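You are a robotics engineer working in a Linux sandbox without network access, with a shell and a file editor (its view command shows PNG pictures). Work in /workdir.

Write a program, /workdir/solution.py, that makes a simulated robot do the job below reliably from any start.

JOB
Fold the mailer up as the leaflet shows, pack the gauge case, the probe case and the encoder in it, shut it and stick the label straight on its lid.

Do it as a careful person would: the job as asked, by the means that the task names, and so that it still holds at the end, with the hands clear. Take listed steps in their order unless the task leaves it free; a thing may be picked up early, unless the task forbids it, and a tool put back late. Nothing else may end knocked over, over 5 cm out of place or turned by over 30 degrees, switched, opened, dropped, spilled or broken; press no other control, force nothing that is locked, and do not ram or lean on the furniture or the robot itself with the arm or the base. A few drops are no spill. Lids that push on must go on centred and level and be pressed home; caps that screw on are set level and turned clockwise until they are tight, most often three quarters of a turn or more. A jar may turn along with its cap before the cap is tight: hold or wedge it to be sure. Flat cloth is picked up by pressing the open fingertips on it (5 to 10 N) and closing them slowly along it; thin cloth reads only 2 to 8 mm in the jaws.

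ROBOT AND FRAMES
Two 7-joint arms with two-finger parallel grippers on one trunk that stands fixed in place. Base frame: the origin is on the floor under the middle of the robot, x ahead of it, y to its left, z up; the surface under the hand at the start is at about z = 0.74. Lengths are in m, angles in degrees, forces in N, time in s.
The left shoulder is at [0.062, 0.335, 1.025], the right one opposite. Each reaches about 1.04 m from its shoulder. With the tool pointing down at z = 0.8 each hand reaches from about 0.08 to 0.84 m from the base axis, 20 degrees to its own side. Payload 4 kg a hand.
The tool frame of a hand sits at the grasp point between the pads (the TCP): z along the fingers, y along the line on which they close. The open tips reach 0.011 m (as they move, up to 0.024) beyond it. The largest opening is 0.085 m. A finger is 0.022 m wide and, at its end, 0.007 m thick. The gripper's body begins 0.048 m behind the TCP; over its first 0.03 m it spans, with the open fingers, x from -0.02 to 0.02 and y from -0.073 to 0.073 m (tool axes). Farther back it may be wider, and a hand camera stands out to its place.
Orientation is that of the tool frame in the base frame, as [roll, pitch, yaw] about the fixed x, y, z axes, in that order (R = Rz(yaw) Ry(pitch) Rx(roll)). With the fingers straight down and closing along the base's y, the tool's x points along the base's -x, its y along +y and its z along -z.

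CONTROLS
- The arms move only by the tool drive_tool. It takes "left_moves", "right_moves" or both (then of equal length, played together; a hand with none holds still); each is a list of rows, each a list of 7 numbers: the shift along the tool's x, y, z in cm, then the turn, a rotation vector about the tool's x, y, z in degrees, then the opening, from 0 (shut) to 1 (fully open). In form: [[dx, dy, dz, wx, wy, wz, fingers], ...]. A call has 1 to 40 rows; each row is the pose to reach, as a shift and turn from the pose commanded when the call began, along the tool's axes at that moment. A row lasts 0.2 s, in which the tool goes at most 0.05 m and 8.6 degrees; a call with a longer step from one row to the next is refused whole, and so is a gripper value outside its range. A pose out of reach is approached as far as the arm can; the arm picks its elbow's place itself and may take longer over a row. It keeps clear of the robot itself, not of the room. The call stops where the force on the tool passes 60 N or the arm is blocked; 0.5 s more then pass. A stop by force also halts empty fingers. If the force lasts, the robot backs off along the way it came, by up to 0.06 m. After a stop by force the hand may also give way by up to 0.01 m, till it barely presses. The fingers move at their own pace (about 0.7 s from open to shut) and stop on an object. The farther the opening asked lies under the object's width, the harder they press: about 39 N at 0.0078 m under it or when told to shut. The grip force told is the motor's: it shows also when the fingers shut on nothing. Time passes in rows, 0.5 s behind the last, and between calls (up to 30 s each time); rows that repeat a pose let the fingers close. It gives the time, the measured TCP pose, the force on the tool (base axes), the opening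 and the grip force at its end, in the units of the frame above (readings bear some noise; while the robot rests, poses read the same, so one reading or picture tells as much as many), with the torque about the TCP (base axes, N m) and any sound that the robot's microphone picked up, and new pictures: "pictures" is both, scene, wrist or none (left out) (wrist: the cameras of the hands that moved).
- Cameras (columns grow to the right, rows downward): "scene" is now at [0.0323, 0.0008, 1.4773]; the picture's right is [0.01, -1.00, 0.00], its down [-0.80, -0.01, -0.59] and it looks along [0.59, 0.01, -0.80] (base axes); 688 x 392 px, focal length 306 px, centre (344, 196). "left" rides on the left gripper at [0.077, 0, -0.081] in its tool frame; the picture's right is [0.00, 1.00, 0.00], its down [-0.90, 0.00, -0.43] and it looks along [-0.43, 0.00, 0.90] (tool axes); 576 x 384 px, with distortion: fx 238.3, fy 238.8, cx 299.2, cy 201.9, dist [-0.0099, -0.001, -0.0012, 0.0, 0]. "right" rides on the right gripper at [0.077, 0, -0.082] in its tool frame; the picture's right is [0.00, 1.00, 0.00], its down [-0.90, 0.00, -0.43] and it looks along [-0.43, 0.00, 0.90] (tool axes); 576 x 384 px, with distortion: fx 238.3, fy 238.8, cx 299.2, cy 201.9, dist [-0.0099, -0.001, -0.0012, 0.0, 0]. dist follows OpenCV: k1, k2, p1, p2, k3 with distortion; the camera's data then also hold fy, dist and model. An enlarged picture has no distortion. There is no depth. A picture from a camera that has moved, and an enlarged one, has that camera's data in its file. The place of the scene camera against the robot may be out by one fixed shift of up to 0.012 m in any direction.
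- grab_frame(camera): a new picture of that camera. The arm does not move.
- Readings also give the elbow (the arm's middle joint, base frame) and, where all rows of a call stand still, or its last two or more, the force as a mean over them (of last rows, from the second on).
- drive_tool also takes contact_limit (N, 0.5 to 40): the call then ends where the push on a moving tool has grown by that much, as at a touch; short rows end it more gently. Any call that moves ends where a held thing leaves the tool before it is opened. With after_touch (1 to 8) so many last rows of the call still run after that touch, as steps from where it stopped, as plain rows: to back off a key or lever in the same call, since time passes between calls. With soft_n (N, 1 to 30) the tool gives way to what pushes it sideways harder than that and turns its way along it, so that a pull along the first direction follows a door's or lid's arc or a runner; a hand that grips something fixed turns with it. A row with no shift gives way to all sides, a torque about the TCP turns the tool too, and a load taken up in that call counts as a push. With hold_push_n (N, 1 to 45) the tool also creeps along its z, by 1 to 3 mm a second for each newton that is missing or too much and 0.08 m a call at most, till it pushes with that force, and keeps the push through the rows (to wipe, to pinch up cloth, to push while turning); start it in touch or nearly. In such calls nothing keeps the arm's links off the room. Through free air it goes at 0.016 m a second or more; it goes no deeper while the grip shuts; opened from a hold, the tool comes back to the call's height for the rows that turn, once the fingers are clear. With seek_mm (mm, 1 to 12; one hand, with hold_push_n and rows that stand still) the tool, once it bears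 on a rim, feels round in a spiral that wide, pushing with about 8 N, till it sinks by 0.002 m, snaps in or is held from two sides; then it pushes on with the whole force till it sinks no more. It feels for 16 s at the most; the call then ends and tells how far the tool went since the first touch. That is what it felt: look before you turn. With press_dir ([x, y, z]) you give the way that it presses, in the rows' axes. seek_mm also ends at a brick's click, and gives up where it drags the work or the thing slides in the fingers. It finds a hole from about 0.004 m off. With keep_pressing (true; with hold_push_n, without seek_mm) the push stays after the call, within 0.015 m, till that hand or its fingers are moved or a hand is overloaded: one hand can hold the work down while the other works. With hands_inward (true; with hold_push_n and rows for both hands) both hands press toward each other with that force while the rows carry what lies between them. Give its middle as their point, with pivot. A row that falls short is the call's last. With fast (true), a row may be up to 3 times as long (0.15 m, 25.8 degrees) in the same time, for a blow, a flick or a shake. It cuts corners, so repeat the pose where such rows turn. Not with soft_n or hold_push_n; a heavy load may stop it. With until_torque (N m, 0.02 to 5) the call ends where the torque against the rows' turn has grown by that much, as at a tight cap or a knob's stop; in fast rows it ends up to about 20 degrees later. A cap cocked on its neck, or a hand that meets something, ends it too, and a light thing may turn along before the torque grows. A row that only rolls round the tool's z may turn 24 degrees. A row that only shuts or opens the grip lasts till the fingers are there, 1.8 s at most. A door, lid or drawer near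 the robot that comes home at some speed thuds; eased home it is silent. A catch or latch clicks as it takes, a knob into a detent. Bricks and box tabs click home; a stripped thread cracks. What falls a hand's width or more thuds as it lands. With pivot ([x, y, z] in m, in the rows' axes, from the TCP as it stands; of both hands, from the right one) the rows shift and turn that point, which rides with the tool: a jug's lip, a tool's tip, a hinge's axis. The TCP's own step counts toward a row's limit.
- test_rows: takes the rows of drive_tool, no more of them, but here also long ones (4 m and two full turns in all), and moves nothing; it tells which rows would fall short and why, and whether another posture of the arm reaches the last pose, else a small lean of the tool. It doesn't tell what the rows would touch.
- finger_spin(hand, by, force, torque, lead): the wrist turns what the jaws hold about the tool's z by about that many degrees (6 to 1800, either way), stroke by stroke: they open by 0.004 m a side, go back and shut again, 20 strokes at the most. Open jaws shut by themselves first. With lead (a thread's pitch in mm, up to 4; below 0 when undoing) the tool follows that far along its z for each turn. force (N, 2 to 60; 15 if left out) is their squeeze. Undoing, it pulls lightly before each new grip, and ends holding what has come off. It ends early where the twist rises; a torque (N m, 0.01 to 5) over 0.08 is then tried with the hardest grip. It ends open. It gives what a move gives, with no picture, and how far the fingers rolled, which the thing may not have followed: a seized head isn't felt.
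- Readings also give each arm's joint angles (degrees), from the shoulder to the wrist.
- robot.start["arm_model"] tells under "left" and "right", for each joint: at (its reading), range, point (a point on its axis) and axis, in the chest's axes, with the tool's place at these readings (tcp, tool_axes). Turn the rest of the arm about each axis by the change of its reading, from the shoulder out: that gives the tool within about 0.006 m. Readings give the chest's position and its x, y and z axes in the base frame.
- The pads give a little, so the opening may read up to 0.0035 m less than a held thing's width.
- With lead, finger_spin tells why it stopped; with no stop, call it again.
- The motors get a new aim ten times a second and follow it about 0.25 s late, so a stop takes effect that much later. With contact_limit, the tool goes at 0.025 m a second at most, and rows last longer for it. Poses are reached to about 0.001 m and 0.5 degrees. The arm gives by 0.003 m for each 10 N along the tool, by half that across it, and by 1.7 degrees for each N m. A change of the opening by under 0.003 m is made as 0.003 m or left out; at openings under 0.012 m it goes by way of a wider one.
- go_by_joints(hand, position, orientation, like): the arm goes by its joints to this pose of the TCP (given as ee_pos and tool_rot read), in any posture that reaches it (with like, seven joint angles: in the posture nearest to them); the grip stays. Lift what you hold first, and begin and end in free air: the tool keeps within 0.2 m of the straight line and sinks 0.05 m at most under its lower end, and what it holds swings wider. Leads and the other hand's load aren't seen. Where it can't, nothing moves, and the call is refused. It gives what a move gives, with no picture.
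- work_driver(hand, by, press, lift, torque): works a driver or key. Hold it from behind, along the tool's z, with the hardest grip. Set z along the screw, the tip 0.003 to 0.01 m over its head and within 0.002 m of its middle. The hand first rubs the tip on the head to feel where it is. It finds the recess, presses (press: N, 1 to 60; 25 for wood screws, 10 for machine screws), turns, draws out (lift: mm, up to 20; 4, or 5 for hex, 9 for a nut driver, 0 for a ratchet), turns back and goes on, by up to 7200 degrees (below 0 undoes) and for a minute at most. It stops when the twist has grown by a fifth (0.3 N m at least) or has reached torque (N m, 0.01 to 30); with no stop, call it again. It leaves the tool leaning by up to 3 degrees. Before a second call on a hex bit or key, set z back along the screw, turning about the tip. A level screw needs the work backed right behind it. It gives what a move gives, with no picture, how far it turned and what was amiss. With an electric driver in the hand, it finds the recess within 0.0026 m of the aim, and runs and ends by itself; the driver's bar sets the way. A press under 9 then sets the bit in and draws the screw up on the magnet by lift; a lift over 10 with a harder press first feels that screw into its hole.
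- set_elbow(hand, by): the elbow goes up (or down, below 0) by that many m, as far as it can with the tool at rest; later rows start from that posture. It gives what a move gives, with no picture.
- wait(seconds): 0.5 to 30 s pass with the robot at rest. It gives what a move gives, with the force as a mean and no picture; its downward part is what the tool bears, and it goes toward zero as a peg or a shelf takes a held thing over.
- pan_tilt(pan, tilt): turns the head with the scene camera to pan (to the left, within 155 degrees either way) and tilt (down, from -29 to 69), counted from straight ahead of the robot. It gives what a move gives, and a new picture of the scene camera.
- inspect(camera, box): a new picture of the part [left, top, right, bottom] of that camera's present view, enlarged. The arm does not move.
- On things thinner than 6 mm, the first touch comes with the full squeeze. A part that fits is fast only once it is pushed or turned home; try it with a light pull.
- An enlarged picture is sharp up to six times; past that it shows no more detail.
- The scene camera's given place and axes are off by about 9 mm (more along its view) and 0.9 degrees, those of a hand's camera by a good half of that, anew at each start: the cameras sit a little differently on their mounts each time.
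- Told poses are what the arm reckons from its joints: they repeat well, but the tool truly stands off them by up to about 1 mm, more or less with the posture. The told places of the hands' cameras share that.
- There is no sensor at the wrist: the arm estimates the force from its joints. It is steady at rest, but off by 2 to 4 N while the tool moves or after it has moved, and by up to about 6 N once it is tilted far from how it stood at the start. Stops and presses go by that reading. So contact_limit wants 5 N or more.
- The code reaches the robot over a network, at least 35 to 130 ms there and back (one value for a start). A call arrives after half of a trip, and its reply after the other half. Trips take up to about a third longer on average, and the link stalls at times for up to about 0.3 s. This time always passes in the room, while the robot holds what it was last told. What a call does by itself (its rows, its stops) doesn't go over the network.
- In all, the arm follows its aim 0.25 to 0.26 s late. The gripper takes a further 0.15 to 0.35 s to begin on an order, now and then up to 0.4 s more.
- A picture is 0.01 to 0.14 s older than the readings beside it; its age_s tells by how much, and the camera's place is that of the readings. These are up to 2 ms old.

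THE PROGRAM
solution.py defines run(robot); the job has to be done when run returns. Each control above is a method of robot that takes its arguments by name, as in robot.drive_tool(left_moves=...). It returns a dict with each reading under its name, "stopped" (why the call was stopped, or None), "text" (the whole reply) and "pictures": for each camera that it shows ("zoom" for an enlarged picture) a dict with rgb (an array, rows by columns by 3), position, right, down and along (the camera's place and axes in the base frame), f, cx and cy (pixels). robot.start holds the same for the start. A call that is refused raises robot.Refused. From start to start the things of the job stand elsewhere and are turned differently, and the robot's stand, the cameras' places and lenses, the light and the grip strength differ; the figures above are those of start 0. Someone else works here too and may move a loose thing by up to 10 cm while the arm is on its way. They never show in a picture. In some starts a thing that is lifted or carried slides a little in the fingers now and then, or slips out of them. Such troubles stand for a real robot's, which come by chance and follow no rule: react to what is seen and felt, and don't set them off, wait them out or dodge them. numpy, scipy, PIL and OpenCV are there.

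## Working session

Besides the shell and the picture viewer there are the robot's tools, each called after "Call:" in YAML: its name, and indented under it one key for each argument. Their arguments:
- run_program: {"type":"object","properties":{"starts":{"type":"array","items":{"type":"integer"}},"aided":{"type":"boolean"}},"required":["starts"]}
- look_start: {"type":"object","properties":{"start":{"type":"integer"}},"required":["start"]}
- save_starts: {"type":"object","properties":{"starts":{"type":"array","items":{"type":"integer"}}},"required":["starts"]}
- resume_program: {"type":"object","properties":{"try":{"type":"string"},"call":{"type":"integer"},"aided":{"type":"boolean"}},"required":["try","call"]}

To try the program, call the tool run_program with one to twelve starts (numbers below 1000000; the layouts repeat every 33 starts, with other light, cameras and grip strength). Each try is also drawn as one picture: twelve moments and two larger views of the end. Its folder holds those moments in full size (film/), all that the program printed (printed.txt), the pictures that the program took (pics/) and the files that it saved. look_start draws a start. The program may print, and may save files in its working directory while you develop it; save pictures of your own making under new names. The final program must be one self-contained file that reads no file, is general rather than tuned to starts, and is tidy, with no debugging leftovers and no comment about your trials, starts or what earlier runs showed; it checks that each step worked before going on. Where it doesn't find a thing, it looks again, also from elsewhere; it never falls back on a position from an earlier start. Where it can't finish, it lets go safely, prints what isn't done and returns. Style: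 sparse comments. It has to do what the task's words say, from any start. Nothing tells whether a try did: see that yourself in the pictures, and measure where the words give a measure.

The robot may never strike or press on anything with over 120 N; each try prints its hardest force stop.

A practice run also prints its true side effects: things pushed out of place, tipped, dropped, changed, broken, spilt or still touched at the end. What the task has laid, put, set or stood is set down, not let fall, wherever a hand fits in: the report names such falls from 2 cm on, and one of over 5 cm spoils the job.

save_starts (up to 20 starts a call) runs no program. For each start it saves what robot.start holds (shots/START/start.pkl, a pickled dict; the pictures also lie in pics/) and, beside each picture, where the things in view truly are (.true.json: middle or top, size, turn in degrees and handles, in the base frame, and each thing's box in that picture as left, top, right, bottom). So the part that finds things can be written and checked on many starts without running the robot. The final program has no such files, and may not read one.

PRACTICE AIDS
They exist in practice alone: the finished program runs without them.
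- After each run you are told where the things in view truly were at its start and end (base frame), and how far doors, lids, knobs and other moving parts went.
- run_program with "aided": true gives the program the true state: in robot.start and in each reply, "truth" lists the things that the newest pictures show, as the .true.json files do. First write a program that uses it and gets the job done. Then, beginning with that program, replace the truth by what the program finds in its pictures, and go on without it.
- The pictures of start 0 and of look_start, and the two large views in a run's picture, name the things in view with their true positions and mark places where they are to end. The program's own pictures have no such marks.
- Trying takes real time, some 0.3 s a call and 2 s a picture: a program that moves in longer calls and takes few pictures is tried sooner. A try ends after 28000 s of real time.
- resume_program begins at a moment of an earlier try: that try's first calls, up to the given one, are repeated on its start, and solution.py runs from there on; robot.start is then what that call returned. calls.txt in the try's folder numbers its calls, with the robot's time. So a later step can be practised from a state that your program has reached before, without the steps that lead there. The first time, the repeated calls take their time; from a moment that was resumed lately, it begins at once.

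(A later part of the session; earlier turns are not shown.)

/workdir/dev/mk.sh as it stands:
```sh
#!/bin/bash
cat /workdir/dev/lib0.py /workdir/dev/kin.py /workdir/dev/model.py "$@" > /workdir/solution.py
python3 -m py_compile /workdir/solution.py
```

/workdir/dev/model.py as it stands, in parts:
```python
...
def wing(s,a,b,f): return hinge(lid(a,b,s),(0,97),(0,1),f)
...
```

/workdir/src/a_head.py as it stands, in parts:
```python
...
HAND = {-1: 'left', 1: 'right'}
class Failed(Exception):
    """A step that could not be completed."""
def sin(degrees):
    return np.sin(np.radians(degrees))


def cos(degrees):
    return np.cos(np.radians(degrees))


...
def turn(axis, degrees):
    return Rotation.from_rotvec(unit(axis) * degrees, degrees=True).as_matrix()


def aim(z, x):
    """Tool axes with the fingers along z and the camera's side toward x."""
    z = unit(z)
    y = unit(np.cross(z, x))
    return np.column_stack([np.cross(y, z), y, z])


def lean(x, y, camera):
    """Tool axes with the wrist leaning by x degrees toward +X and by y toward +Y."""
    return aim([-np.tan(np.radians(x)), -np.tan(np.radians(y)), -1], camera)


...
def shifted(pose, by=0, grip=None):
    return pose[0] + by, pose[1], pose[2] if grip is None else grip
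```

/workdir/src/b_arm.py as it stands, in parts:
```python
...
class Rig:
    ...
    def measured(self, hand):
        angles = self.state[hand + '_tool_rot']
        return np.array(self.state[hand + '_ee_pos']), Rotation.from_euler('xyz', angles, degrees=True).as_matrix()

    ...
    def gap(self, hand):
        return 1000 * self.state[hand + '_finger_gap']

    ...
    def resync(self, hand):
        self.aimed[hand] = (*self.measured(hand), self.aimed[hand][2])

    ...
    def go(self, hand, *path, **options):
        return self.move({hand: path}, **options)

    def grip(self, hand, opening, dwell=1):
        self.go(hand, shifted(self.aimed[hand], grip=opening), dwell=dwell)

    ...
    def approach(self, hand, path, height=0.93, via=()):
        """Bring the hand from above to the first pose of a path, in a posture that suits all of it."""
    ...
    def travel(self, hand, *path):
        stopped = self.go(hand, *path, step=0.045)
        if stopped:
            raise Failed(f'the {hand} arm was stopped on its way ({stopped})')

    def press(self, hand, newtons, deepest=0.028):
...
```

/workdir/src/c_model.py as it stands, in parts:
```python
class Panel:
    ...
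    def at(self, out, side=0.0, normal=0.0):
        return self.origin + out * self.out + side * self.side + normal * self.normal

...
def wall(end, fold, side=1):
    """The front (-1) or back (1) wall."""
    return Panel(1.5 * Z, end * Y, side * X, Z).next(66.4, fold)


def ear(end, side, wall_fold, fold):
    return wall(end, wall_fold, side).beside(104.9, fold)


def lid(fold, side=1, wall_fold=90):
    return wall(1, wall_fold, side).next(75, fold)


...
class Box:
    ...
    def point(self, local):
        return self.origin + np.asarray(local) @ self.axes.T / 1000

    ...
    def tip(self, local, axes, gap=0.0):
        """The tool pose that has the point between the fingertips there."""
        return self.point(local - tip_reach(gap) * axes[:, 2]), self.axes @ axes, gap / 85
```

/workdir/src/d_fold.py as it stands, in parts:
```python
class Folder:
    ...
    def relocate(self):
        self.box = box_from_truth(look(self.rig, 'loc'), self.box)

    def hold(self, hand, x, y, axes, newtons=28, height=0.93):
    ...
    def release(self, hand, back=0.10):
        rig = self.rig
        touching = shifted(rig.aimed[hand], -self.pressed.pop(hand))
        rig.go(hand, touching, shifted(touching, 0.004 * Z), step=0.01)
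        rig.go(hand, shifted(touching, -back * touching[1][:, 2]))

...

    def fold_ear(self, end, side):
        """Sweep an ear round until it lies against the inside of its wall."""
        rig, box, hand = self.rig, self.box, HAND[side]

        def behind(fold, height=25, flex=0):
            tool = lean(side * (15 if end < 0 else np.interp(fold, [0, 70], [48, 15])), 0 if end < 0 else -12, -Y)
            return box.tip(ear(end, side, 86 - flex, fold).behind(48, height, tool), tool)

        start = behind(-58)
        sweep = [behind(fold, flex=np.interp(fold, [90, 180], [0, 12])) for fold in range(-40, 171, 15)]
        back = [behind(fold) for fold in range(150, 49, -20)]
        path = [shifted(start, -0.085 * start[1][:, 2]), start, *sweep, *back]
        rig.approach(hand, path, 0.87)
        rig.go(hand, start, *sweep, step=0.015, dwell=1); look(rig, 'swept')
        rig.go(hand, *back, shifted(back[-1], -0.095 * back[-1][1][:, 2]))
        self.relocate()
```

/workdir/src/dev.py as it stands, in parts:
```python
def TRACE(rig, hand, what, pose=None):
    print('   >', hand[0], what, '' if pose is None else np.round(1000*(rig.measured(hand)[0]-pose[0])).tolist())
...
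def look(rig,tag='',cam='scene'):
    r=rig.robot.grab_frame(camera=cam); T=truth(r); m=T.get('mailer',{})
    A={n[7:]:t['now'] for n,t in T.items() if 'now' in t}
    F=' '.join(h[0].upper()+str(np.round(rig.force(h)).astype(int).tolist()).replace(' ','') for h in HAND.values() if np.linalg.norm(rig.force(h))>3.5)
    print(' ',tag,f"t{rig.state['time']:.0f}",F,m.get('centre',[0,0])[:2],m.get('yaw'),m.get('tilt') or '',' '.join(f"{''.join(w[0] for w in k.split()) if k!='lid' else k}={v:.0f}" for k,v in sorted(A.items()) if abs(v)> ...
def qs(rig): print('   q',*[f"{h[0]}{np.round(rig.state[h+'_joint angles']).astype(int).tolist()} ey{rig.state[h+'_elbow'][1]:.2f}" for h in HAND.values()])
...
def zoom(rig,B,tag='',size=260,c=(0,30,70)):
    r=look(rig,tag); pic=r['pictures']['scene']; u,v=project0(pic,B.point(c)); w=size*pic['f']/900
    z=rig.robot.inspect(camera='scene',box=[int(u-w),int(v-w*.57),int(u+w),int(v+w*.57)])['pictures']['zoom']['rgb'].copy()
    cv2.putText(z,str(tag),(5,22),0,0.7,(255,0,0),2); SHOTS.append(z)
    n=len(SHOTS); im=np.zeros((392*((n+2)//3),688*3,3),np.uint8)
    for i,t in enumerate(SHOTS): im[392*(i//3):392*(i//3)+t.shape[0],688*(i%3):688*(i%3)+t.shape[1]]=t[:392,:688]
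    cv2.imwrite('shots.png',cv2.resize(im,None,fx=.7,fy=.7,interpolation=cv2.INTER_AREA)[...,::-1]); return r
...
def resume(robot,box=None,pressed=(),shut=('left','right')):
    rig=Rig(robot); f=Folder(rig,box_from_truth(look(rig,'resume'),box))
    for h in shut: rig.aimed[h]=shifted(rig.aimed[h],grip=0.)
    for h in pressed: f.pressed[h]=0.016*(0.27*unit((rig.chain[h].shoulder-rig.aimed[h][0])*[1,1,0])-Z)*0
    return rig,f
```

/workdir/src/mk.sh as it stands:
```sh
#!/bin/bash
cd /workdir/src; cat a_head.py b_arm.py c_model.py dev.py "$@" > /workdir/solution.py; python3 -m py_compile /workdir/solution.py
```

View /workdir/runs/026_start9/film.png

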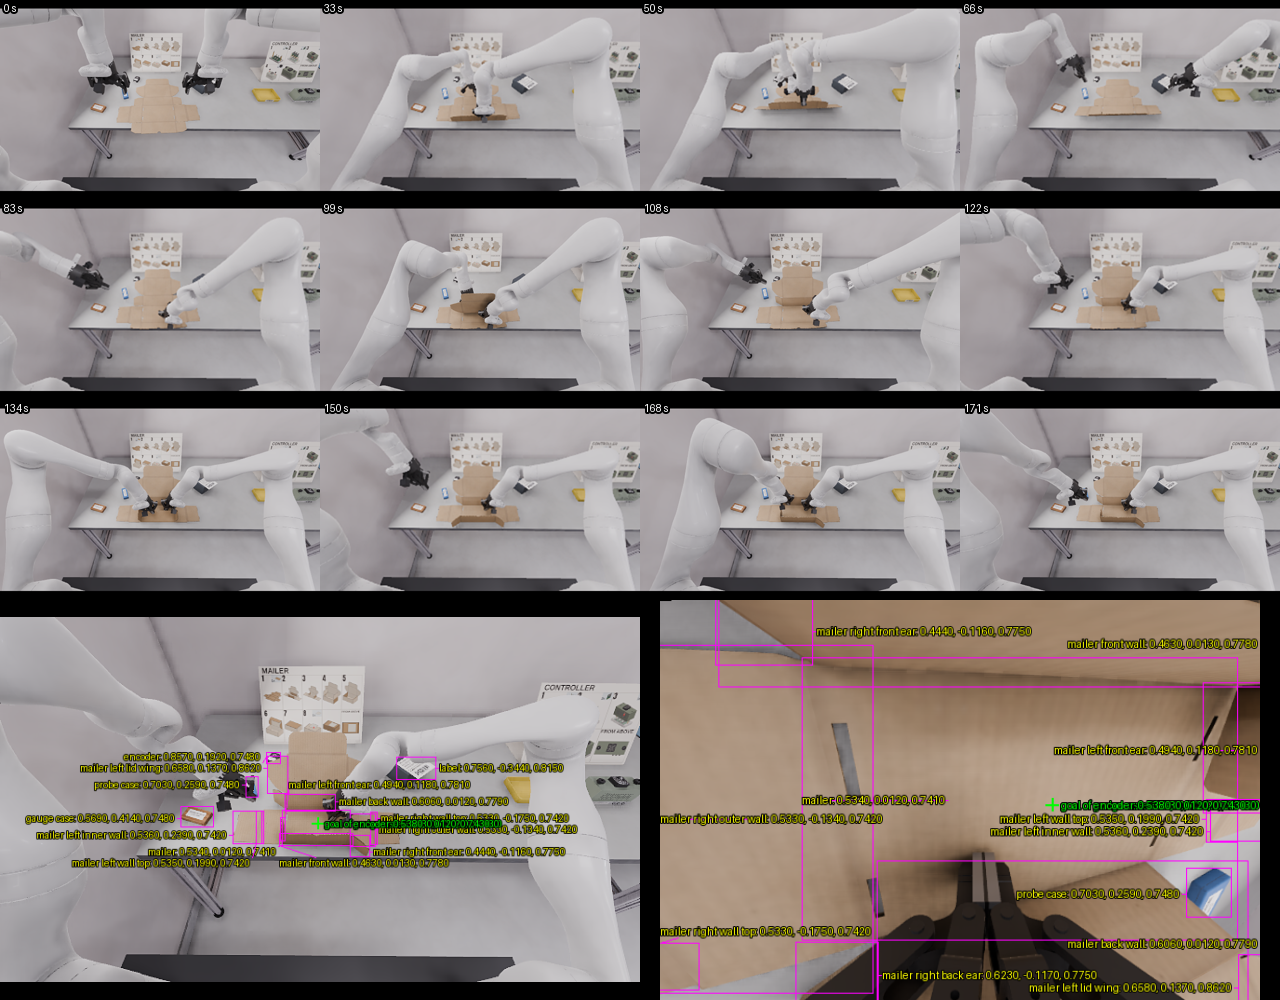

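```bash
cd /workdir/src; python3 - <<'EOF'
s=open('d_fold.py').read()
a=s.index("    def fold_ear")
s=s[:a]+'''    def fold_ear(self, end, side):
        """Sweep an ear round until it lies against the inside of its wall."""
        rig, box, hand = self.rig, self.box, HAND[side]

        def behind(fold, flex=0):
            x, y = (15, 0) if end < 0 else (np.interp(fold, [15, 80], [50, 15]), np.interp(fold, [0, 60], [0, -10]))
            tool = lean(side * x, y, -Y)
            return box.tip(ear(end, side, 85 - flex, fold).behind(48, np.interp(fold, [0, 60], [30, 25]), tool), tool)

        if end < 0:
            entry = [shifted(behind(-58), 0.085 * Z), behind(-58), behind(-40)]
        else:
            entry = [box.tip((side * x, 128, z), lean(side * 50, 0, -Y)) for x, z in ((205, 90), (185, 40), (140, 32))]
        sweep = [behind(fold, np.interp(fold, [90, 180], [0, 12])) for fold in range(-25, 171, 15)]
        back = [behind(fold) for fold in range(150, 69, -20)]
        rig.approach(hand, entry + sweep + back, 0.87)
        rig.go(hand, *entry[1:], step=0.02)
        rig.go(hand, *sweep, step=0.015, dwell=1); look(rig, 'swept')
        rig.go(hand, *back, shifted(back[-1], box.axes @ (0.03 * side, 0, 0.095)))
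        self.relocate()

    def nudge_walls(self, side):
        """A crease stops short of its rest on the side it comes from, so let both walls come from inside."""
        rig, box, hand = self.rig, self.box, HAND[side]
        axes = lean(side * 15, 0, -Y)
        front = [box.tip(p, axes) for p in ((side * 60, -105, 110), (side * 60, -105, 55), wall(-1, 99, side).behind(56, 60, axes))]
        rig.approach(hand, front, 0.87)
        rig.go(hand, *front[1:], *front[1::-1], step=0.02)
        axes = lean(side * 55, 0, -Y)
        back = [box.tip(p, axes) for p in ((side * 200, 115, 90), (side * 170, 115, 40), (side * 92, 110, 35), wall(1, 99, side).behind(35, 90, axes))]
        rig.approach(hand, back, 0.87)
        rig.go(hand, *back[1:], *back[2::-1], step=0.02)
        self.relocate()

    def raise_side(self, side):
        rig, box, hand = self.rig, self.box, HAND[side]

        def face(x, z, tilt=0):
            axes = lean(side * tilt, 0, side * X)
            return box.tip(np.array([side * x, 0, z]) + 11 * axes[:, 0], axes)

        entry = [face(274, 60), face(274, 8), face(272, -1)]
        path = [face(*key) for key in ((256, -1), (255, 10), (251, 24), (241, 41, 3), (226, 44, 15), (205, 48, 20),
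                                       (180, 68, 20), (150, 80, 20), (115, 90, 20), (85, 95, 20))]
        rig.approach(hand, entry + path, 0.87)
        rig.go(hand, *entry[1:], step=0.02)
        rig.go(hand, path[0], step=0.006)
        rig.go(hand, *path[1:3], step=0.006); look(rig, 'lift')
        for k in path[3:]: rig.go(hand, k, step=0.01); look(rig, 'side')
        rig.go(hand, face(170, 100, 20), face(230, 110, 10), face(230, 170, 0))
        self.relocate()

    def roll_side(self, side):
        rig, box, hand = self.rig, self.box, HAND[side]

        def jaws(lead, trail):
            """The pose with the two fingertips at these (X, Z)."""
            lead, trail = (np.array([side * x, 0, z]) for x, z in (lead, trail))
            return box.tip((lead + trail) / 2, aim(np.cross(Y, side * (trail - lead)), -Y), min(85, np.linalg.norm(trail - lead)))

        def leading(x, z, tilt, gap):
            return jaws((x, z), (x + gap * cos(tilt), z - gap * sin(tilt)))

        over = [leading(*key) for key in ((225, 150, 20, 30), (225, 92, 20, 30), (180, 95, 30, 50), (140, 100, 40, 80),
                                          (105, 102, 45, 84), (80, 98, 45, 80))]
        down = [jaws(*key) for key in (((69, 85), (111, 52)), ((71, 75), (110, 52)), ((75, 66), (110, 52)), ((83, 56), (110, 52)),
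                                       ((90, 49), (110, 49)), ((95, 46), (110, 46)), ((99, 45), (110, 45)))]
        pivot, pinch = box.point((side * 110, 0, 46)), shifted(down[-1], grip=0.0)
        rocks = [turn(box.axes @ Y, side * tilt) for tilt in (12, 24, 12, 0, -8)]
        rocks = [(pivot + Q @ (pinch[0] - pivot), Q @ pinch[1], 0.0) for Q in rocks]
        rig.approach(hand, over + down + rocks, 0.9)
        rig.go(hand, over[1])
        rig.go(hand, *over[2:], step=0.012); look(rig, 'over')
        for k in down: rig.go(hand, k, step=0.008, dwell=1); look(rig, f'down {rig.gap(hand)}')
        rig.go(hand, pinch, dwell=3); look(rig, f'pinch {rig.gap(hand)} {rig.clicks}')
        for k in rocks: rig.go(hand, k, swing=4, dwell=1); look(rig, f'rock {rig.gap(hand)} {rig.clicks}')
        rig.grip(hand, 0.4)
        rig.go(hand, shifted(rig.aimed[hand], 0.12 * Z))
        self.relocate()

'''
open('d_fold.py','w').write(s)
EOF
cat > t1.py <<'EOF'
def run(robot):
    rig,f=resume(robot,pressed=['right'])
    f.fold_ear(1,-1); zoom(rig,f.box,'ears'); qs(rig)
    f.release('right',.15); f.hold('left',-35,0,lean(-15,0,-X),height=.9)
    f.fold_ear(-1,1); f.fold_ear(1,1); f.nudge_walls(1); zoom(rig,f.box,'ears'); qs(rig)
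EOF
./mk.sh d_fold.py t1.py; tail -18 ../runs/026_start9/calls.txt
```

```text
63 137.7 s drive_tool
64 137.8 s grab_frame
65 138.1 s grab_frame
66 138.2 s inspect
67 140.7 s drive_tool
68 150.1 s go_by_joints
69 152.1 s drive_tool
70 157.3 s drive_tool
71 157.4 s grab_frame
72 160.0 s drive_tool
73 160.1 s grab_frame
74 162.4 s drive_tool
75 168.0 s drive_tool
76 168.1 s grab_frame
77 170.8 s drive_tool
78 170.9 s grab_frame
79 171.0 s grab_frame
80 171.1 s inspect
```

```bash
cd /workdir/src; python3 - <<'EOF'
s=open('b_arm.py').read()
s=s.replace('''        stopped = self.go(hand, *path, step=0.045)
        if stopped:
            raise Failed(f'the {hand} arm was stopped on its way ({stopped})')
''','''        """Move through free air, and make sure that the hand got there."""
        stopped = self.go(hand, *path, step=0.045)
        if not stopped and np.linalg.norm(self.measured(hand)[0] - path[-1][0]) > 0.003:
            TRACE(self, hand, 'travel missed', path[-1])
            self.resync(hand)
            stopped = self.go(hand, path[-1])
        if stopped or np.linalg.norm(self.measured(hand)[0] - path[-1][0]) > 0.006:
            raise Failed(f'the {hand} arm did not get through ({stopped})')
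''')
open('b_arm.py','w').write(s)
EOF
./mk.sh d_fold.py t1.py
```

```text
(no output)
```

Call:
resume_program:
  try: "026_start9"
  call: 72
  aided: true

```text
start 9: the program ran to its end; ended at 226 s after 38 calls; force stops 0; side effects: pk mailer is still touched; picture: runs/027_start9/film.png
truly, at the start (base frame, m): mailer middle [0.535, 0.012, 0.741], turned -88.0 degrees; gauge case middle [0.569, 0.414, 0.748], turned -107.0 degrees; mailer inside top [0.539, 0.012, 0.743], turned -88.0 degrees; probe case middle [0.703, 0.259, 0.748], turned -161.0 degrees; encoder middle [0.857, 0.192, 0.748], turned 159.0 degrees; label middle [0.756, -0.344, 0.815], turned -51.0 degrees; mailer right front ear middle [0.438, -0.128, 0.741], turned to -0.0 degrees (shut 90.0, open 0.0); mailer left front ear middle [0.427, 0.142, 0.741], turned to -0.0 degrees (shut 90.0, open 0.0); mailer right wall top middle [0.543, -0.175, 0.741], turned to 0.0 degrees (shut 90.0, open 0.0); mailer right outer wall middle [0.541, -0.134, 0.741], turned to -0.0 degrees (shut 90.0, open 0.0); mailer right inner wall middle [0.545, -0.215, 0.741], turned to 0.0 degrees (shut 90.0, open 0.0); mailer left wall top middle [0.527, 0.198, 0.741], turned to 0.0 degrees (shut 90.0, open 0.0); mailer left inner wall middle [0.525, 0.239, 0.741], turned to 0.0 degrees (shut 90.0, open 0.0); mailer left outer wall middle [0.529, 0.157, 0.741], turned to -0.0 degrees (shut 90.0, open 0.0); mailer front wall middle [0.431, 0.007, 0.741], turned to 0.0 degrees (shut 90.0, open 0.0); mailer right back ear middle [0.643, -0.119, 0.741], turned to 0.0 degrees (shut 90.0, open 0.0)
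truly, at the end (base frame, m): mailer middle [0.532, 0.012, 0.741], turned -89.0 degrees; gauge case middle [0.569, 0.414, 0.748], turned -107.0 degrees; mailer inside top [0.536, 0.012, 0.743], turned -89.0 degrees; probe case middle [0.703, 0.259, 0.748], turned -161.0 degrees; encoder middle [0.857, 0.192, 0.748], turned 159.0 degrees; mailer left front ear middle [0.494, 0.116, 0.778], turned to 89.3 degrees (shut 90.0, open 0.0); mailer front wall middle [0.466, 0.01, 0.779], turned to 90.1 degrees (shut 90.0, open 0.0); mailer left back ear middle [0.587, 0.118, 0.788], turned to 89.1 degrees (shut 90.0, open 0.0); mailer back wall middle [0.617, 0.014, 0.775], turned to 62.2 degrees (shut 90.0, open 0.0); mailer left outer wall middle [0.529, 0.158, 0.742], turned to 0.1 degrees (shut 90.0, open 0.0); mailer right lid wing middle [0.697, -0.109, 0.835], turned to -13.4 degrees (shut 90.0, open 0.0); mailer right back ear middle [0.592, -0.095, 0.788], turned to 83.4 degrees (shut 90.0, open 0.0); mailer left wall top middle [0.528, 0.199, 0.742], turned to -0.1 degrees (shut 90.0, open 0.0); mailer right inner wall middle [0.538, -0.215, 0.742], turned to -0.1 degrees (shut 90.0, open 0.0); mailer right wall top middle [0.537, -0.175, 0.742], turned to -0.1 degrees (shut 90.0, open 0.0); mailer right front ear middle [0.499, -0.095, 0.778], turned to 88.7 degrees (shut 90.0, open 0.0)
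truly, parts that move: mailer right front ear turns from 90 (shut) to 0 (open) degrees: -0 at the start, -78.4 to 171.2 on the way, 88.7 at the end; mailer left front ear turns from 90 (shut) to 0 (open) degrees: -0 at the start, -78.4 to 172 on the way, 89.3 at the end; mailer right wall top turns from 90 (shut) to 0 (open) degrees: 0 at the start, -0.2 to 0 on the way, -0.1 at the end; mailer right outer wall turns from 90 (shut) to 0 (open) degrees: -0 at the start, -0 to 0.3 on the way, 0.2 at the end; mailer right inner wall turns from 90 (shut) to 0 (open) degrees: 0 at the start, -0.2 to 0 on the way, -0.1 at the end; mailer left wall top turns from 90 (shut) to 0 (open) degrees: 0 at the start, -0.2 to 0 on the way, -0.1 at the end; mailer left inner wall turns from 90 (shut) to 0 (open) degrees: 0 at the start, -0.2 to 0 on the way, -0.1 at the end; mailer left outer wall turns from 90 (shut) to 0 (open) degrees: -0 at the start, -0 to 0.5 on the way, 0.1 at the end
  resume t157 R[0,-4,27] [0.533, 0.014] -89.0  bw=82 fw=82 lfe=90 lid=-29 rbe=-38 rfe=-39
   > l direct 0.4 
  swept t167 L[-4,2,1] R[0,-4,27] [0.533, 0.014] -89.0  bw=82 fw=82 lbe=172 lfe=90 lid=-29 rbe=-38
  loc t169 R[0,-3,26] [0.533, 0.014] -89.0  bw=82 fw=82 lbe=89 lfe=89 lid=-29 rbe=-38 rfe=-39
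  ears t169 R[0,-3,26] [0.533, 0.014] -89.0  bw=82 fw=82 lbe=89 lfe=89 lid=-29 rbe=-38 rfe=-39
   q l[20, 32, 23, 103, 134, -46, 28] ey0.26 r[-11, 67, -62, 92, 61, 42, 116] ey-0.41
   > l direct 0.0 
  loc t179 L[-4,2,30] [0.53, 0.012] -89.0  bw=82 fw=82 lbe=89 lfe=89 lid=-29 rbe=-38
   > r direct 0.0 
   > r travel missed [-5.0, -1.0, -14.0]
  swept t188 L[-4,2,30] [0.53, 0.012] -89.0  bw=82 fw=77 lbe=89 lfe=89 lid=-29 rfe=171
  loc t191 L[-4,2,30] [0.531, 0.012] -89.0  bw=82 fw=77 lbe=89 lfe=89 rfe=89
   > r by joints 0.2 0.2 
  swept t211 L[-4,1,30] [0.531, 0.011] -89.0  bw=63 fw=77 lbe=89 lfe=89 lid=-30 rbe=162 rfe=89
  loc t214 L[-4,1,30] [0.531, 0.011] -89.0  bw=62 fw=77 lbe=89 lfe=89 rbe=83 rfe=89
   > r direct 0.0 
   > r direct 0.0 
  loc t226 L[-2,1,29] [0.532, 0.012] -89.0  bw=62 fw=90 lbe=89 lfe=89 rbe=83 rlw=-13
  ears t226 L[-2,1,29] [0.532, 0.012] -89.0  bw=62 fw=90 lbe=89 lfe=89 rbe=83 rlw=-13
   q l[23, 47, 1, 94, 154, -35, 88] ey0.21 r[-18, 62, -12, 69, 135, -71, 36] ey-0.45
```

```bash
cd /workdir; ls runs/027_start9/film; tail -24 runs/027_start9/calls.txt | tr '\n' ';'
```

```text
00_54s.png
01_72s.png
02_91s.png
03_111s.png
04_129s.png
05_157s.png
06_167s.png
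07_169s.png
08_179s.png
09_202s.png
10_215s.png
11_226s.png
87 179.3 s drive_tool;88 179.4 s grab_frame;89 181.4 s drive_tool;90 182.3 s drive_tool;91 184.2 s drive_tool;92 188.0 s drive_tool;93 188.1 s grab_frame;94 191.2 s drive_tool;95 191.3 s grab_frame;96 193.2 s drive_tool;97 202.0 s go_by_joints;98 204.9 s drive_tool;99 206.7 s drive_tool;100 211.3 s drive_tool;101 211.4 s grab_frame;102 214.5 s drive_tool;103 214.7 s grab_frame;104 216.5 s drive_tool;105 219.1 s drive_tool;106 221.4 s drive_tool;107 225.6 s drive_tool;108 225.7 s grab_frame;109 225.8 s grab_frame;110 225.8 s inspect;
```

View /workdir/runs/027_start9/film.png

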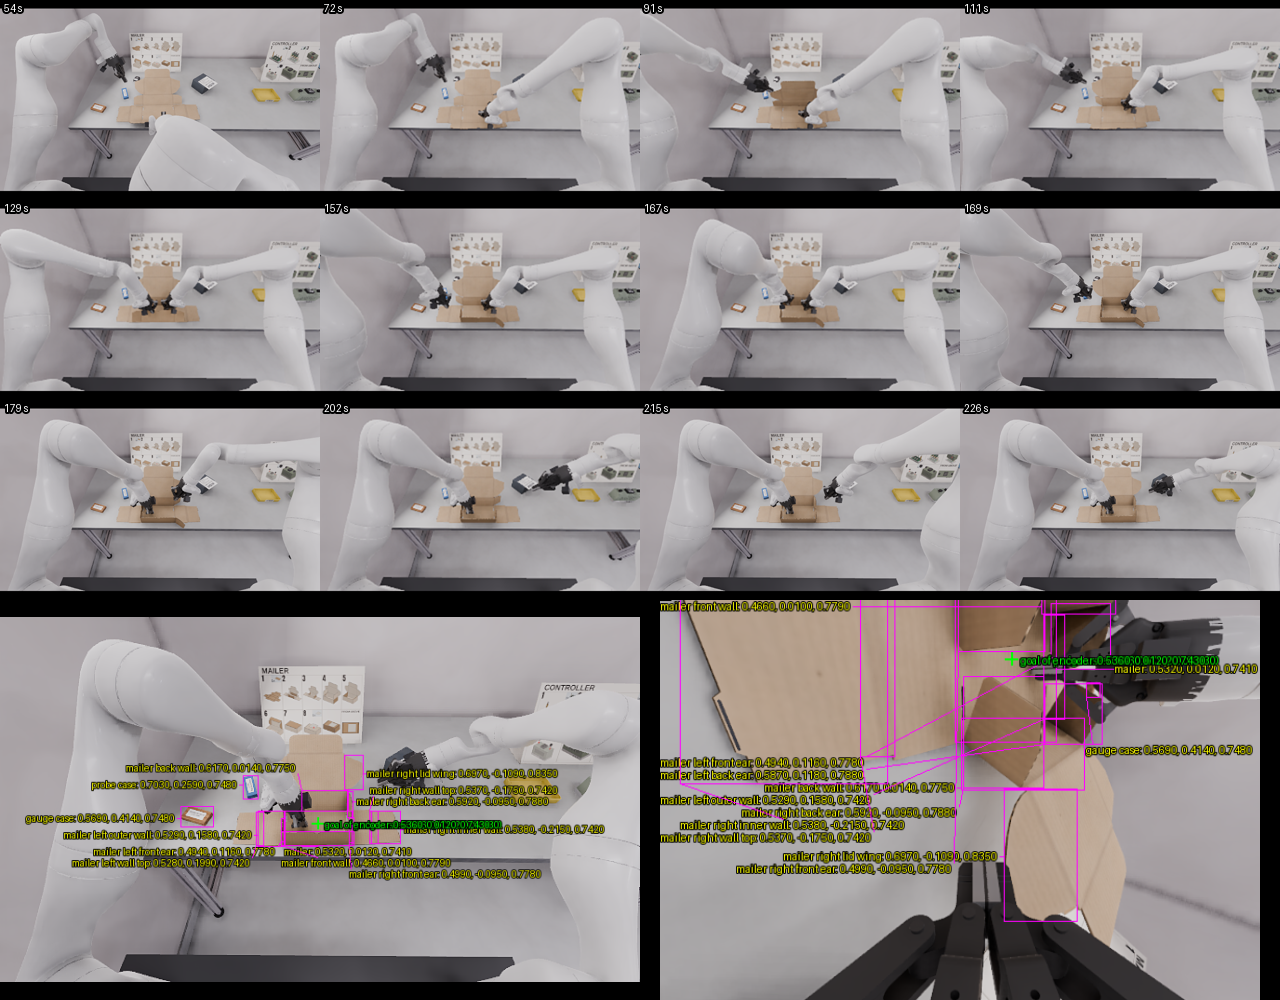

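```bash
cd /workdir; python3 -c "
import cv2,numpy as np
ims=[cv2.imread(f'runs/027_start9/pics/{n}_scene.png') for n in ('095','101')]
f=[cv2.imread(f'runs/027_start9/film/{n}.png') for n in ('08_179s','09_202s')]
print(ims[0].shape,f[0].shape)
c=lambda im:cv2.resize(im[int(im.shape[0]*.15):int(im.shape[0]*.72),int(im.shape[1]*.33):int(im.shape[1]*.75)],(400,310))
cv2.imwrite('/tmp/a.png',np.hstack([c(f[0]),c(f[1]),c(ims[1])]))
"
```

```text
(392, 688, 3) (400, 640, 3)[ WARN:0@0.020] global loadsave.cpp:275 findDecoder imread_('runs/027_start9/pics/101_scene.png'): can't open/read file: check file path/integrity
Traceback (most recent call last):
  File "<string>", line 7, in <module>
    cv2.imwrite('/tmp/a.png',np.hstack([c(f[0]),c(f[1]),c(ims[1])]))
                                                        ~^^^^^^^^
  File "<string>", line 6, in <lambda>
    c=lambda im:cv2.resize(im[int(im.shape[0]*.15):int(im.shape[0]*.72),int(im.shape[1]*.33):int(im.shape[1]*.75)],(400,310))
                                  ^^^^^^^^
AttributeError: 'NoneType' object has no attribute 'shape'
```

View /tmp/a.png

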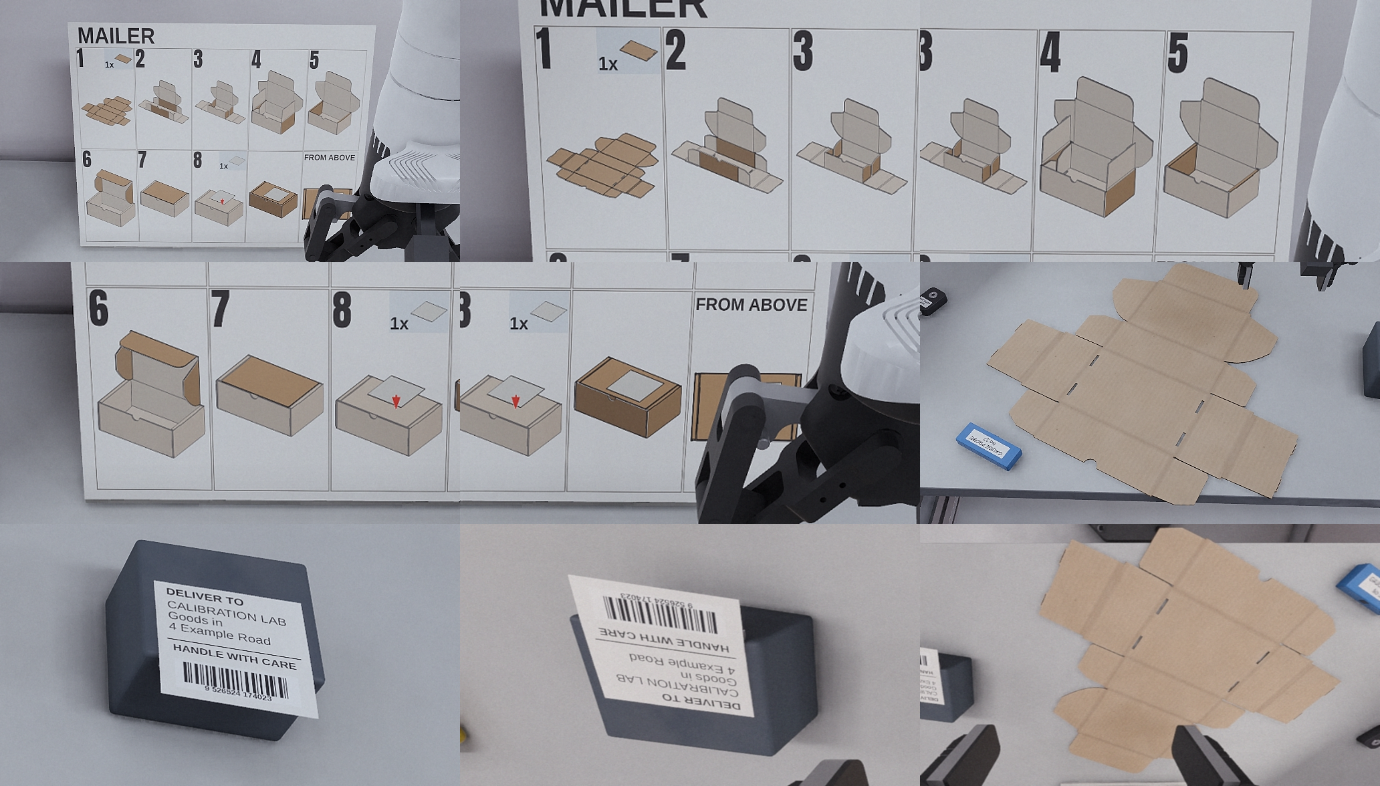

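```bash
cd /workdir; rm /tmp/a.png; python3 -c "
import cv2,numpy as np
f=[cv2.imread(f'runs/027_start9/film/{n}.png') for n in ('08_179s','09_202s','10_215s')]
c=lambda im:cv2.resize(im[int(im.shape[0]*.15):int(im.shape[0]*.72),int(im.shape[1]*.33):int(im.shape[1]*.75)],(400,310))
cv2.imwrite('/tmp/a.png',np.hstack([c(x) for x in f]))
"
```

```text
(no output)
```

View /tmp/a.png

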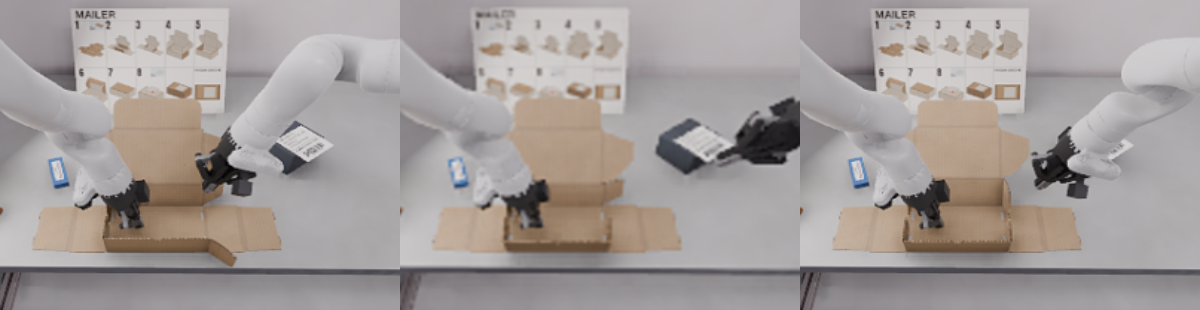

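```bash
cd /workdir/src; python3 - <<'EOF'
s=open('d_fold.py').read()
s=s.replace("np.interp(fold, [0, 60], [30, 25])","np.interp(fold, [0, 90], [30, 16])")
a=s.index("        axes = lean(side * 55, 0, -Y)"); b=s.index("    def raise_side")
s=s[:a]+'''        back = [self.carry(side, 55, -32, 60, -Y), *(self.carry(side, a, -30, 0, -Y) for a in (55, 70, 85, 102))]
        rig.approach(hand, back, 0.90)
        rig.go(hand, *back[1:], step=0.02)
        rig.go(hand, *back[-2:-4:-1], self.carry(side, 70, -30, 60, -Y), step=0.012)
        self.relocate()

    def carry(self, side, wall_fold, lid_fold=0, aside=0, camera=Y):
        """The pose with a finger behind the edge of a wing."""
        axes = lean(side * 50, 0, camera)
        return self.box.tip(lid(lid_fold, side, wall_fold).at(104, 160 + aside, -12) + 22 * axes[:, 2], axes)

'''+s[b:]
open('d_fold.py','w').write(s)
EOF
cat > t1.py <<'EOF'
def run(robot):
    rig,f=resume(robot,pressed=['left'])
    f.fold_ear(1,1); f.nudge_walls(1); zoom(rig,f.box,'ears'); qs(rig)
    f.raise_side(1); zoom(rig,f.box,'side'); f.roll_side(1); zoom(rig,f.box,'rolled')
EOF
./mk.sh d_fold.py t1.py
```

```text
(no output)
```

Call:
resume_program:
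  try: "027_start9"
  call: 94
  aided: true

```text
start 9: the program ran to its end; ended at 297 s after 77 calls; force stops 0; side effects: pk mailer is still touched; picture: runs/028_start9/film.png
truly, at the start (base frame, m): mailer middle [0.535, 0.012, 0.741], turned -88.0 degrees; gauge case middle [0.569, 0.414, 0.748], turned -107.0 degrees; mailer inside top [0.539, 0.012, 0.743], turned -88.0 degrees; probe case middle [0.703, 0.259, 0.748], turned -161.0 degrees; encoder middle [0.857, 0.192, 0.748], turned 159.0 degrees; label middle [0.756, -0.344, 0.815], turned -51.0 degrees; mailer right front ear middle [0.438, -0.128, 0.741], turned to -0.0 degrees (shut 90.0, open 0.0); mailer left front ear middle [0.427, 0.142, 0.741], turned to -0.0 degrees (shut 90.0, open 0.0); mailer right wall top middle [0.543, -0.175, 0.741], turned to 0.0 degrees (shut 90.0, open 0.0); mailer right outer wall middle [0.541, -0.134, 0.741], turned to -0.0 degrees (shut 90.0, open 0.0); mailer right inner wall middle [0.545, -0.215, 0.741], turned to 0.0 degrees (shut 90.0, open 0.0); mailer left wall top middle [0.527, 0.198, 0.741], turned to 0.0 degrees (shut 90.0, open 0.0); mailer left inner wall middle [0.525, 0.239, 0.741], turned to 0.0 degrees (shut 90.0, open 0.0); mailer left outer wall middle [0.529, 0.157, 0.741], turned to -0.0 degrees (shut 90.0, open 0.0); mailer front wall middle [0.431, 0.007, 0.741], turned to 0.0 degrees (shut 90.0, open 0.0); mailer right back ear middle [0.643, -0.119, 0.741], turned to 0.0 degrees (shut 90.0, open 0.0)
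truly, at the end (base frame, m): mailer middle [0.533, 0.017, 0.741], turned -89.0 degrees; gauge case middle [0.569, 0.414, 0.748], turned -107.0 degrees; mailer inside top [0.537, 0.017, 0.743], turned -89.0 degrees; probe case middle [0.703, 0.259, 0.748], turned -161.0 degrees; label middle [0.756, -0.344, 0.815], turned -51.0 degrees; mailer left front ear middle [0.495, 0.122, 0.778], turned to 89.0 degrees (shut 90.0, open 0.0); mailer left back ear middle [0.577, 0.123, 0.784], turned to 88.8 degrees (shut 90.0, open 0.0); mailer front wall middle [0.467, 0.016, 0.779], turned to 89.9 degrees (shut 90.0, open 0.0); mailer back wall middle [0.608, 0.018, 0.778], turned to 77.1 degrees (shut 90.0, open 0.0); mailer right inner wall middle [0.535, -0.111, 0.828], turned to 68.1 degrees (shut 90.0, open 0.0); mailer left outer wall middle [0.531, 0.163, 0.742], turned to 0.1 degrees (shut 90.0, open 0.0); mailer right wall top middle [0.535, -0.139, 0.803], turned to 24.1 degrees (shut 90.0, open 0.0); mailer right lid wing middle [0.661, -0.106, 0.864], turned to 1.2 degrees (shut 90.0, open 0.0); mailer left wall top middle [0.53, 0.204, 0.742], turned to -0.1 degrees (shut 90.0, open 0.0); mailer right front ear middle [0.498, -0.089, 0.778], turned to 88.7 degrees (shut 90.0, open 0.0); mailer right back ear middle [0.58, -0.09, 0.784], turned to 84.7 degrees (shut 90.0, open 0.0)
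truly, parts that move: mailer right front ear turns from 90 (shut) to 0 (open) degrees: -0 at the start, -38.7 to 171.2 on the way, 88.7 at the end; mailer left front ear turns from 90 (shut) to 0 (open) degrees: -0 at the start, -0 to 89.5 on the way, 89 at the end; mailer right wall top turns from 90 (shut) to 0 (open) degrees: 0 at the start, -0.2 to 49.2 on the way, 24.1 at the end; mailer right outer wall turns from 90 (shut) to 0 (open) degrees: -0 at the start, -0.1 to 90.5 on the way, 88.3 at the end; mailer right inner wall turns from 90 (shut) to 0 (open) degrees: 0 at the start, -0.2 to 115 on the way, 68.1 at the end; mailer left wall top turns from 90 (shut) to 0 (open) degrees: 0 at the start, -0.2 to 0 on the way, -0.1 at the end; mailer left inner wall turns from 90 (shut) to 0 (open) degrees: 0 at the start, -0.2 to 0 on the way, -0.1 at the end; mailer left outer wall turns from 90 (shut) to 0 (open) degrees: -0 at the start, -0 to 0.4 on the way, 0.1 at the end
w=30 rwt=11
  side t255 L[-2,4,30] [0.533, 0.018] -89.0  bw=76 fw=90 lbe=89 lfe=89 rbe=84 rfe=89 riw=21 row=56 rwt=5
  side t257 L[-1,4,30] [0.533, 0.018] -89.0  bw=76 fw=90 lbe=89 lfe=89 rbe=87 rfe=89 riw=19 row=80 rwt=3
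  side t258 L[-1,4,30] R[0,-7,1] [0.533, 0.018] -89.0  bw=76 fw=90 lbe=89 lfe=89 rbe=92 rfe=94 riw=34 row=90 rwt=16
  loc t260 L[-2,4,30] [0.533, 0.018] -89.0  bw=76 fw=90 lbe=89 lfe=89 lid=-29 rbe=85 rfe=89 riw=17 rwt=3
  side t260 L[-2,4,30] [0.533, 0.018] -89.0  bw=76 fw=90 lbe=89 lfe=89 lid=-29 rbe=85 rfe=89 riw=17 rwt=3
   > r direct 0.1 
  over t274 L[-1,3,30] R[0,-4,2] [0.533, 0.018] -89.0  bw=75 fw=90 lbe=89 lfe=89 rbe=92 rfe=90 riw=37 row=90 rwt=17
  down 54.4 t276 L[-1,3,30] R[1,-2,3] [0.533, 0.018] -89.0  bw=75 fw=90 lbe=89 lfe=89 rbe=94 rfe=90 riw=42 row=90 rwt=42
  down 45.5 t277 L[-1,4,30] R[0,-2,4] [0.533, 0.018] -89.0  bw=75 fw=90 lbe=89 lfe=89 rbe=96 rfe=90 riw=49 row=90 rwt=49
  down 38.0 t278 L[-1,3,30] R[0,-1,5] [0.533, 0.018] -89.0  bw=75 fw=90 lbe=89 lfe=89 rbe=94 rfe=90 riw=72 row=90 rwt=41
  down 30.8 t280 L[-1,3,30] R[0,0,12] [0.533, 0.017] -89.0  bw=76 fw=90 lbe=89 lfe=89 rbe=89 rfe=90 riw=102 row=89 rwt=28
  down 29.2 t282 L[-1,3,29] R[-3,0,18] [0.533, 0.017] -89.0  bw=76 fw=90 lbe=89 lfe=89 rbe=89 rfe=90 riw=108 row=89 rwt=26
  down 28.1 t283 L[-1,3,29] R[-4,3,22] [0.533, 0.017] -89.0  bw=77 fw=90 lbe=89 lfe=89 rbe=89 rfe=90 riw=111 row=90 rwt=25
  down 26.8 t284 L[-1,3,29] R[-4,5,23] [0.533, 0.017] -89.0  bw=77 fw=90 lbe=89 lfe=89 rbe=90 rfe=90 riw=112 row=90 rwt=25
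  pinch 25.6 0 t286 L[-1,3,29] R[-2,4,22] [0.533, 0.017] -89.0  bw=78 fw=90 lbe=89 lfe=89 rbe=90 rfe=90 riw=113 row=90 rwt=26
  rock 22.9 0 t287 L[-1,3,29] R[-2,5,22] [0.533, 0.017] -89.0  bw=78 fw=90 lbe=89 lfe=89 rbe=90 rfe=90 riw=114 row=90 rwt=28
  rock 20.9 0 t289 L[0,3,29] R[-3,5,22] [0.533, 0.017] -89.0  bw=78 fw=90 lbe=89 lfe=89 rbe=90 rfe=90 riw=115 row=90 rwt=28
  rock 18.700000000000003 0 t290 L[0,3,29] R[-3,0,25] [0.533, 0.017] -89.0  bw=79 fw=90 lbe=89 lfe=89 rbe=90 rfe=90 riw=113 row=90 rwt=34
  rock 17.6 0 t292 L[0,3,29] R[-5,-3,27] [0.533, 0.017] -89.0  bw=80 fw=90 lbe=89 lfe=89 rbe=90 rfe=90 riw=113 row=90 rwt=40
  rock 18.0 0 t293 L[0,3,29] R[-4,-5,27] [0.533, 0.017] -89.0  bw=80 fw=90 lbe=89 lfe=89 rbe=91 rfe=90 riw=114 row=90 rwt=44
  loc t297 L[-1,3,30] [0.533, 0.017] -89.0  bw=77 fw=90 lbe=89 lfe=89 rbe=85 rfe=89 riw=68 rwt=24
  rolled t297 L[-1,3,30] [0.533, 0.017] -89.0  bw=77 fw=90 lbe=89 lfe=89 rbe=85 rfe=89 riw=68 rwt=24
```

```bash
cd /workdir; head -16 runs/028_start9/printed.txt | cut -c1-150
```

```text
  resume t191 L[-4,2,30] [0.531, 0.012] -89.0  bw=82 fw=77 lbe=89 lfe=89 lid=-29 rfe=89
   > r by joints 0.2 0.2 
  swept t212 L[-4,1,30] [0.531, 0.011] -89.0  bw=65 fw=77 lbe=89 lfe=89 lid=-30 rbe=164 rfe=89
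  loc t215 L[-4,1,30] [0.531, 0.011] -89.0  bw=65 fw=77 lbe=89 lfe=89 rbe=85 rfe=89
   > r direct 0.0 
   > r direct 0.1 
  loc t229 L[-3,1,30] [0.531, 0.011] -89.0  bw=77 fw=90 lbe=89 lfe=89 lid=-28 rbe=85 rfe=89
  ears t229 L[-3,1,30] [0.531, 0.011] -89.0  bw=77 fw=90 lbe=89 lfe=89 lid=-28 rbe=85 rfe=89
   q l[23, 47, 1, 94, 154, -35, 88] ey0.21 r[-12, 65, -6, 51, 135, -80, 24] ey-0.42
   > r by joints 0.0 0.0 
  lift t249 L[-3,1,30] R[0,-12,1] [0.531, 0.011] -89.0  bw=77 fw=90 lbe=89 lfe=89 rbe=85 rfe=89 riw=9 rwt=8
  side t250 L[-3,1,29] R[-1,-14,6] [0.531, 0.012] -89.0  bw=77 fw=90 lbe=89 lfe=89 rbe=85 rfe=89 riw=20 rwt=14
  side t251 L[-1,4,30] R[-1,-16,13] [0.533, 0.018] -89.0  bw=76 fw=90 lbe=89 lfe=89 rbe=84 rfe=89 riw=35 rwt=8
  side t252 L[-2,4,30] [0.533, 0.018] -89.0  bw=76 fw=90 lbe=89 lfe=89 rbe=84 rfe=89 riw=35 row=12 rwt=12
  side t254 L[-2,4,31] [0.533, 0.018] -89.0  bw=76 fw=90 lbe=89 lfe=89 rbe=84 rfe=89 riw=33 row=30 rwt=11
  side t255 L[-2,4,30] [0.533, 0.018] -89.0  bw=76 fw=90 lbe=89 lfe=89 rbe=84 rfe=89 riw=21 row=56 rwt=5
```

View /workdir/runs/028_start9/shots.png

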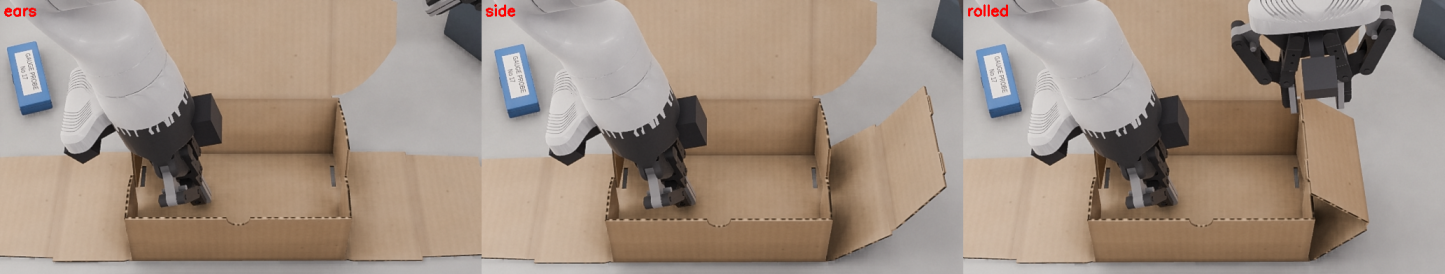

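```bash
cd /workdir/src
cat > t1.py <<'EOF'
def run(robot):
    rig,f=resume(robot,pressed=['left'])
    c=lambda w,l,a=0: f.carry(1,w,l,a,-Y)
    rig.approach('right',[c(55,-32,60),c(55,-32),c(90,20)],.9)
    rig.go('right',c(55,-32),c(70,-30),c(88,-30),step=.02)
    for a in (5,15,25,35):
        rig.go('right',c(90,-10),c(90,a),step=.015); look(rig,a)
        rig.go('right',c(90,-10),c(85,-30),c(74,-30),step=.012); look(rig,'   rest')
    zoom(rig,f.box)
EOF
./mk.sh d_fold.py t1.py; sed -n 96,108p ../runs/028_start9/calls.txt | tr '\n' ';'
```

```text
96 193.1 s drive_tool;97 202.6 s go_by_joints;98 205.6 s drive_tool;99 207.3 s drive_tool;100 211.9 s drive_tool;101 212.0 s grab_frame;102 215.1 s drive_tool;103 215.2 s grab_frame;104 217.0 s drive_tool;105 219.6 s drive_tool;106 222.5 s drive_tool;107 225.7 s drive_tool;108 229.1 s drive_tool;
```

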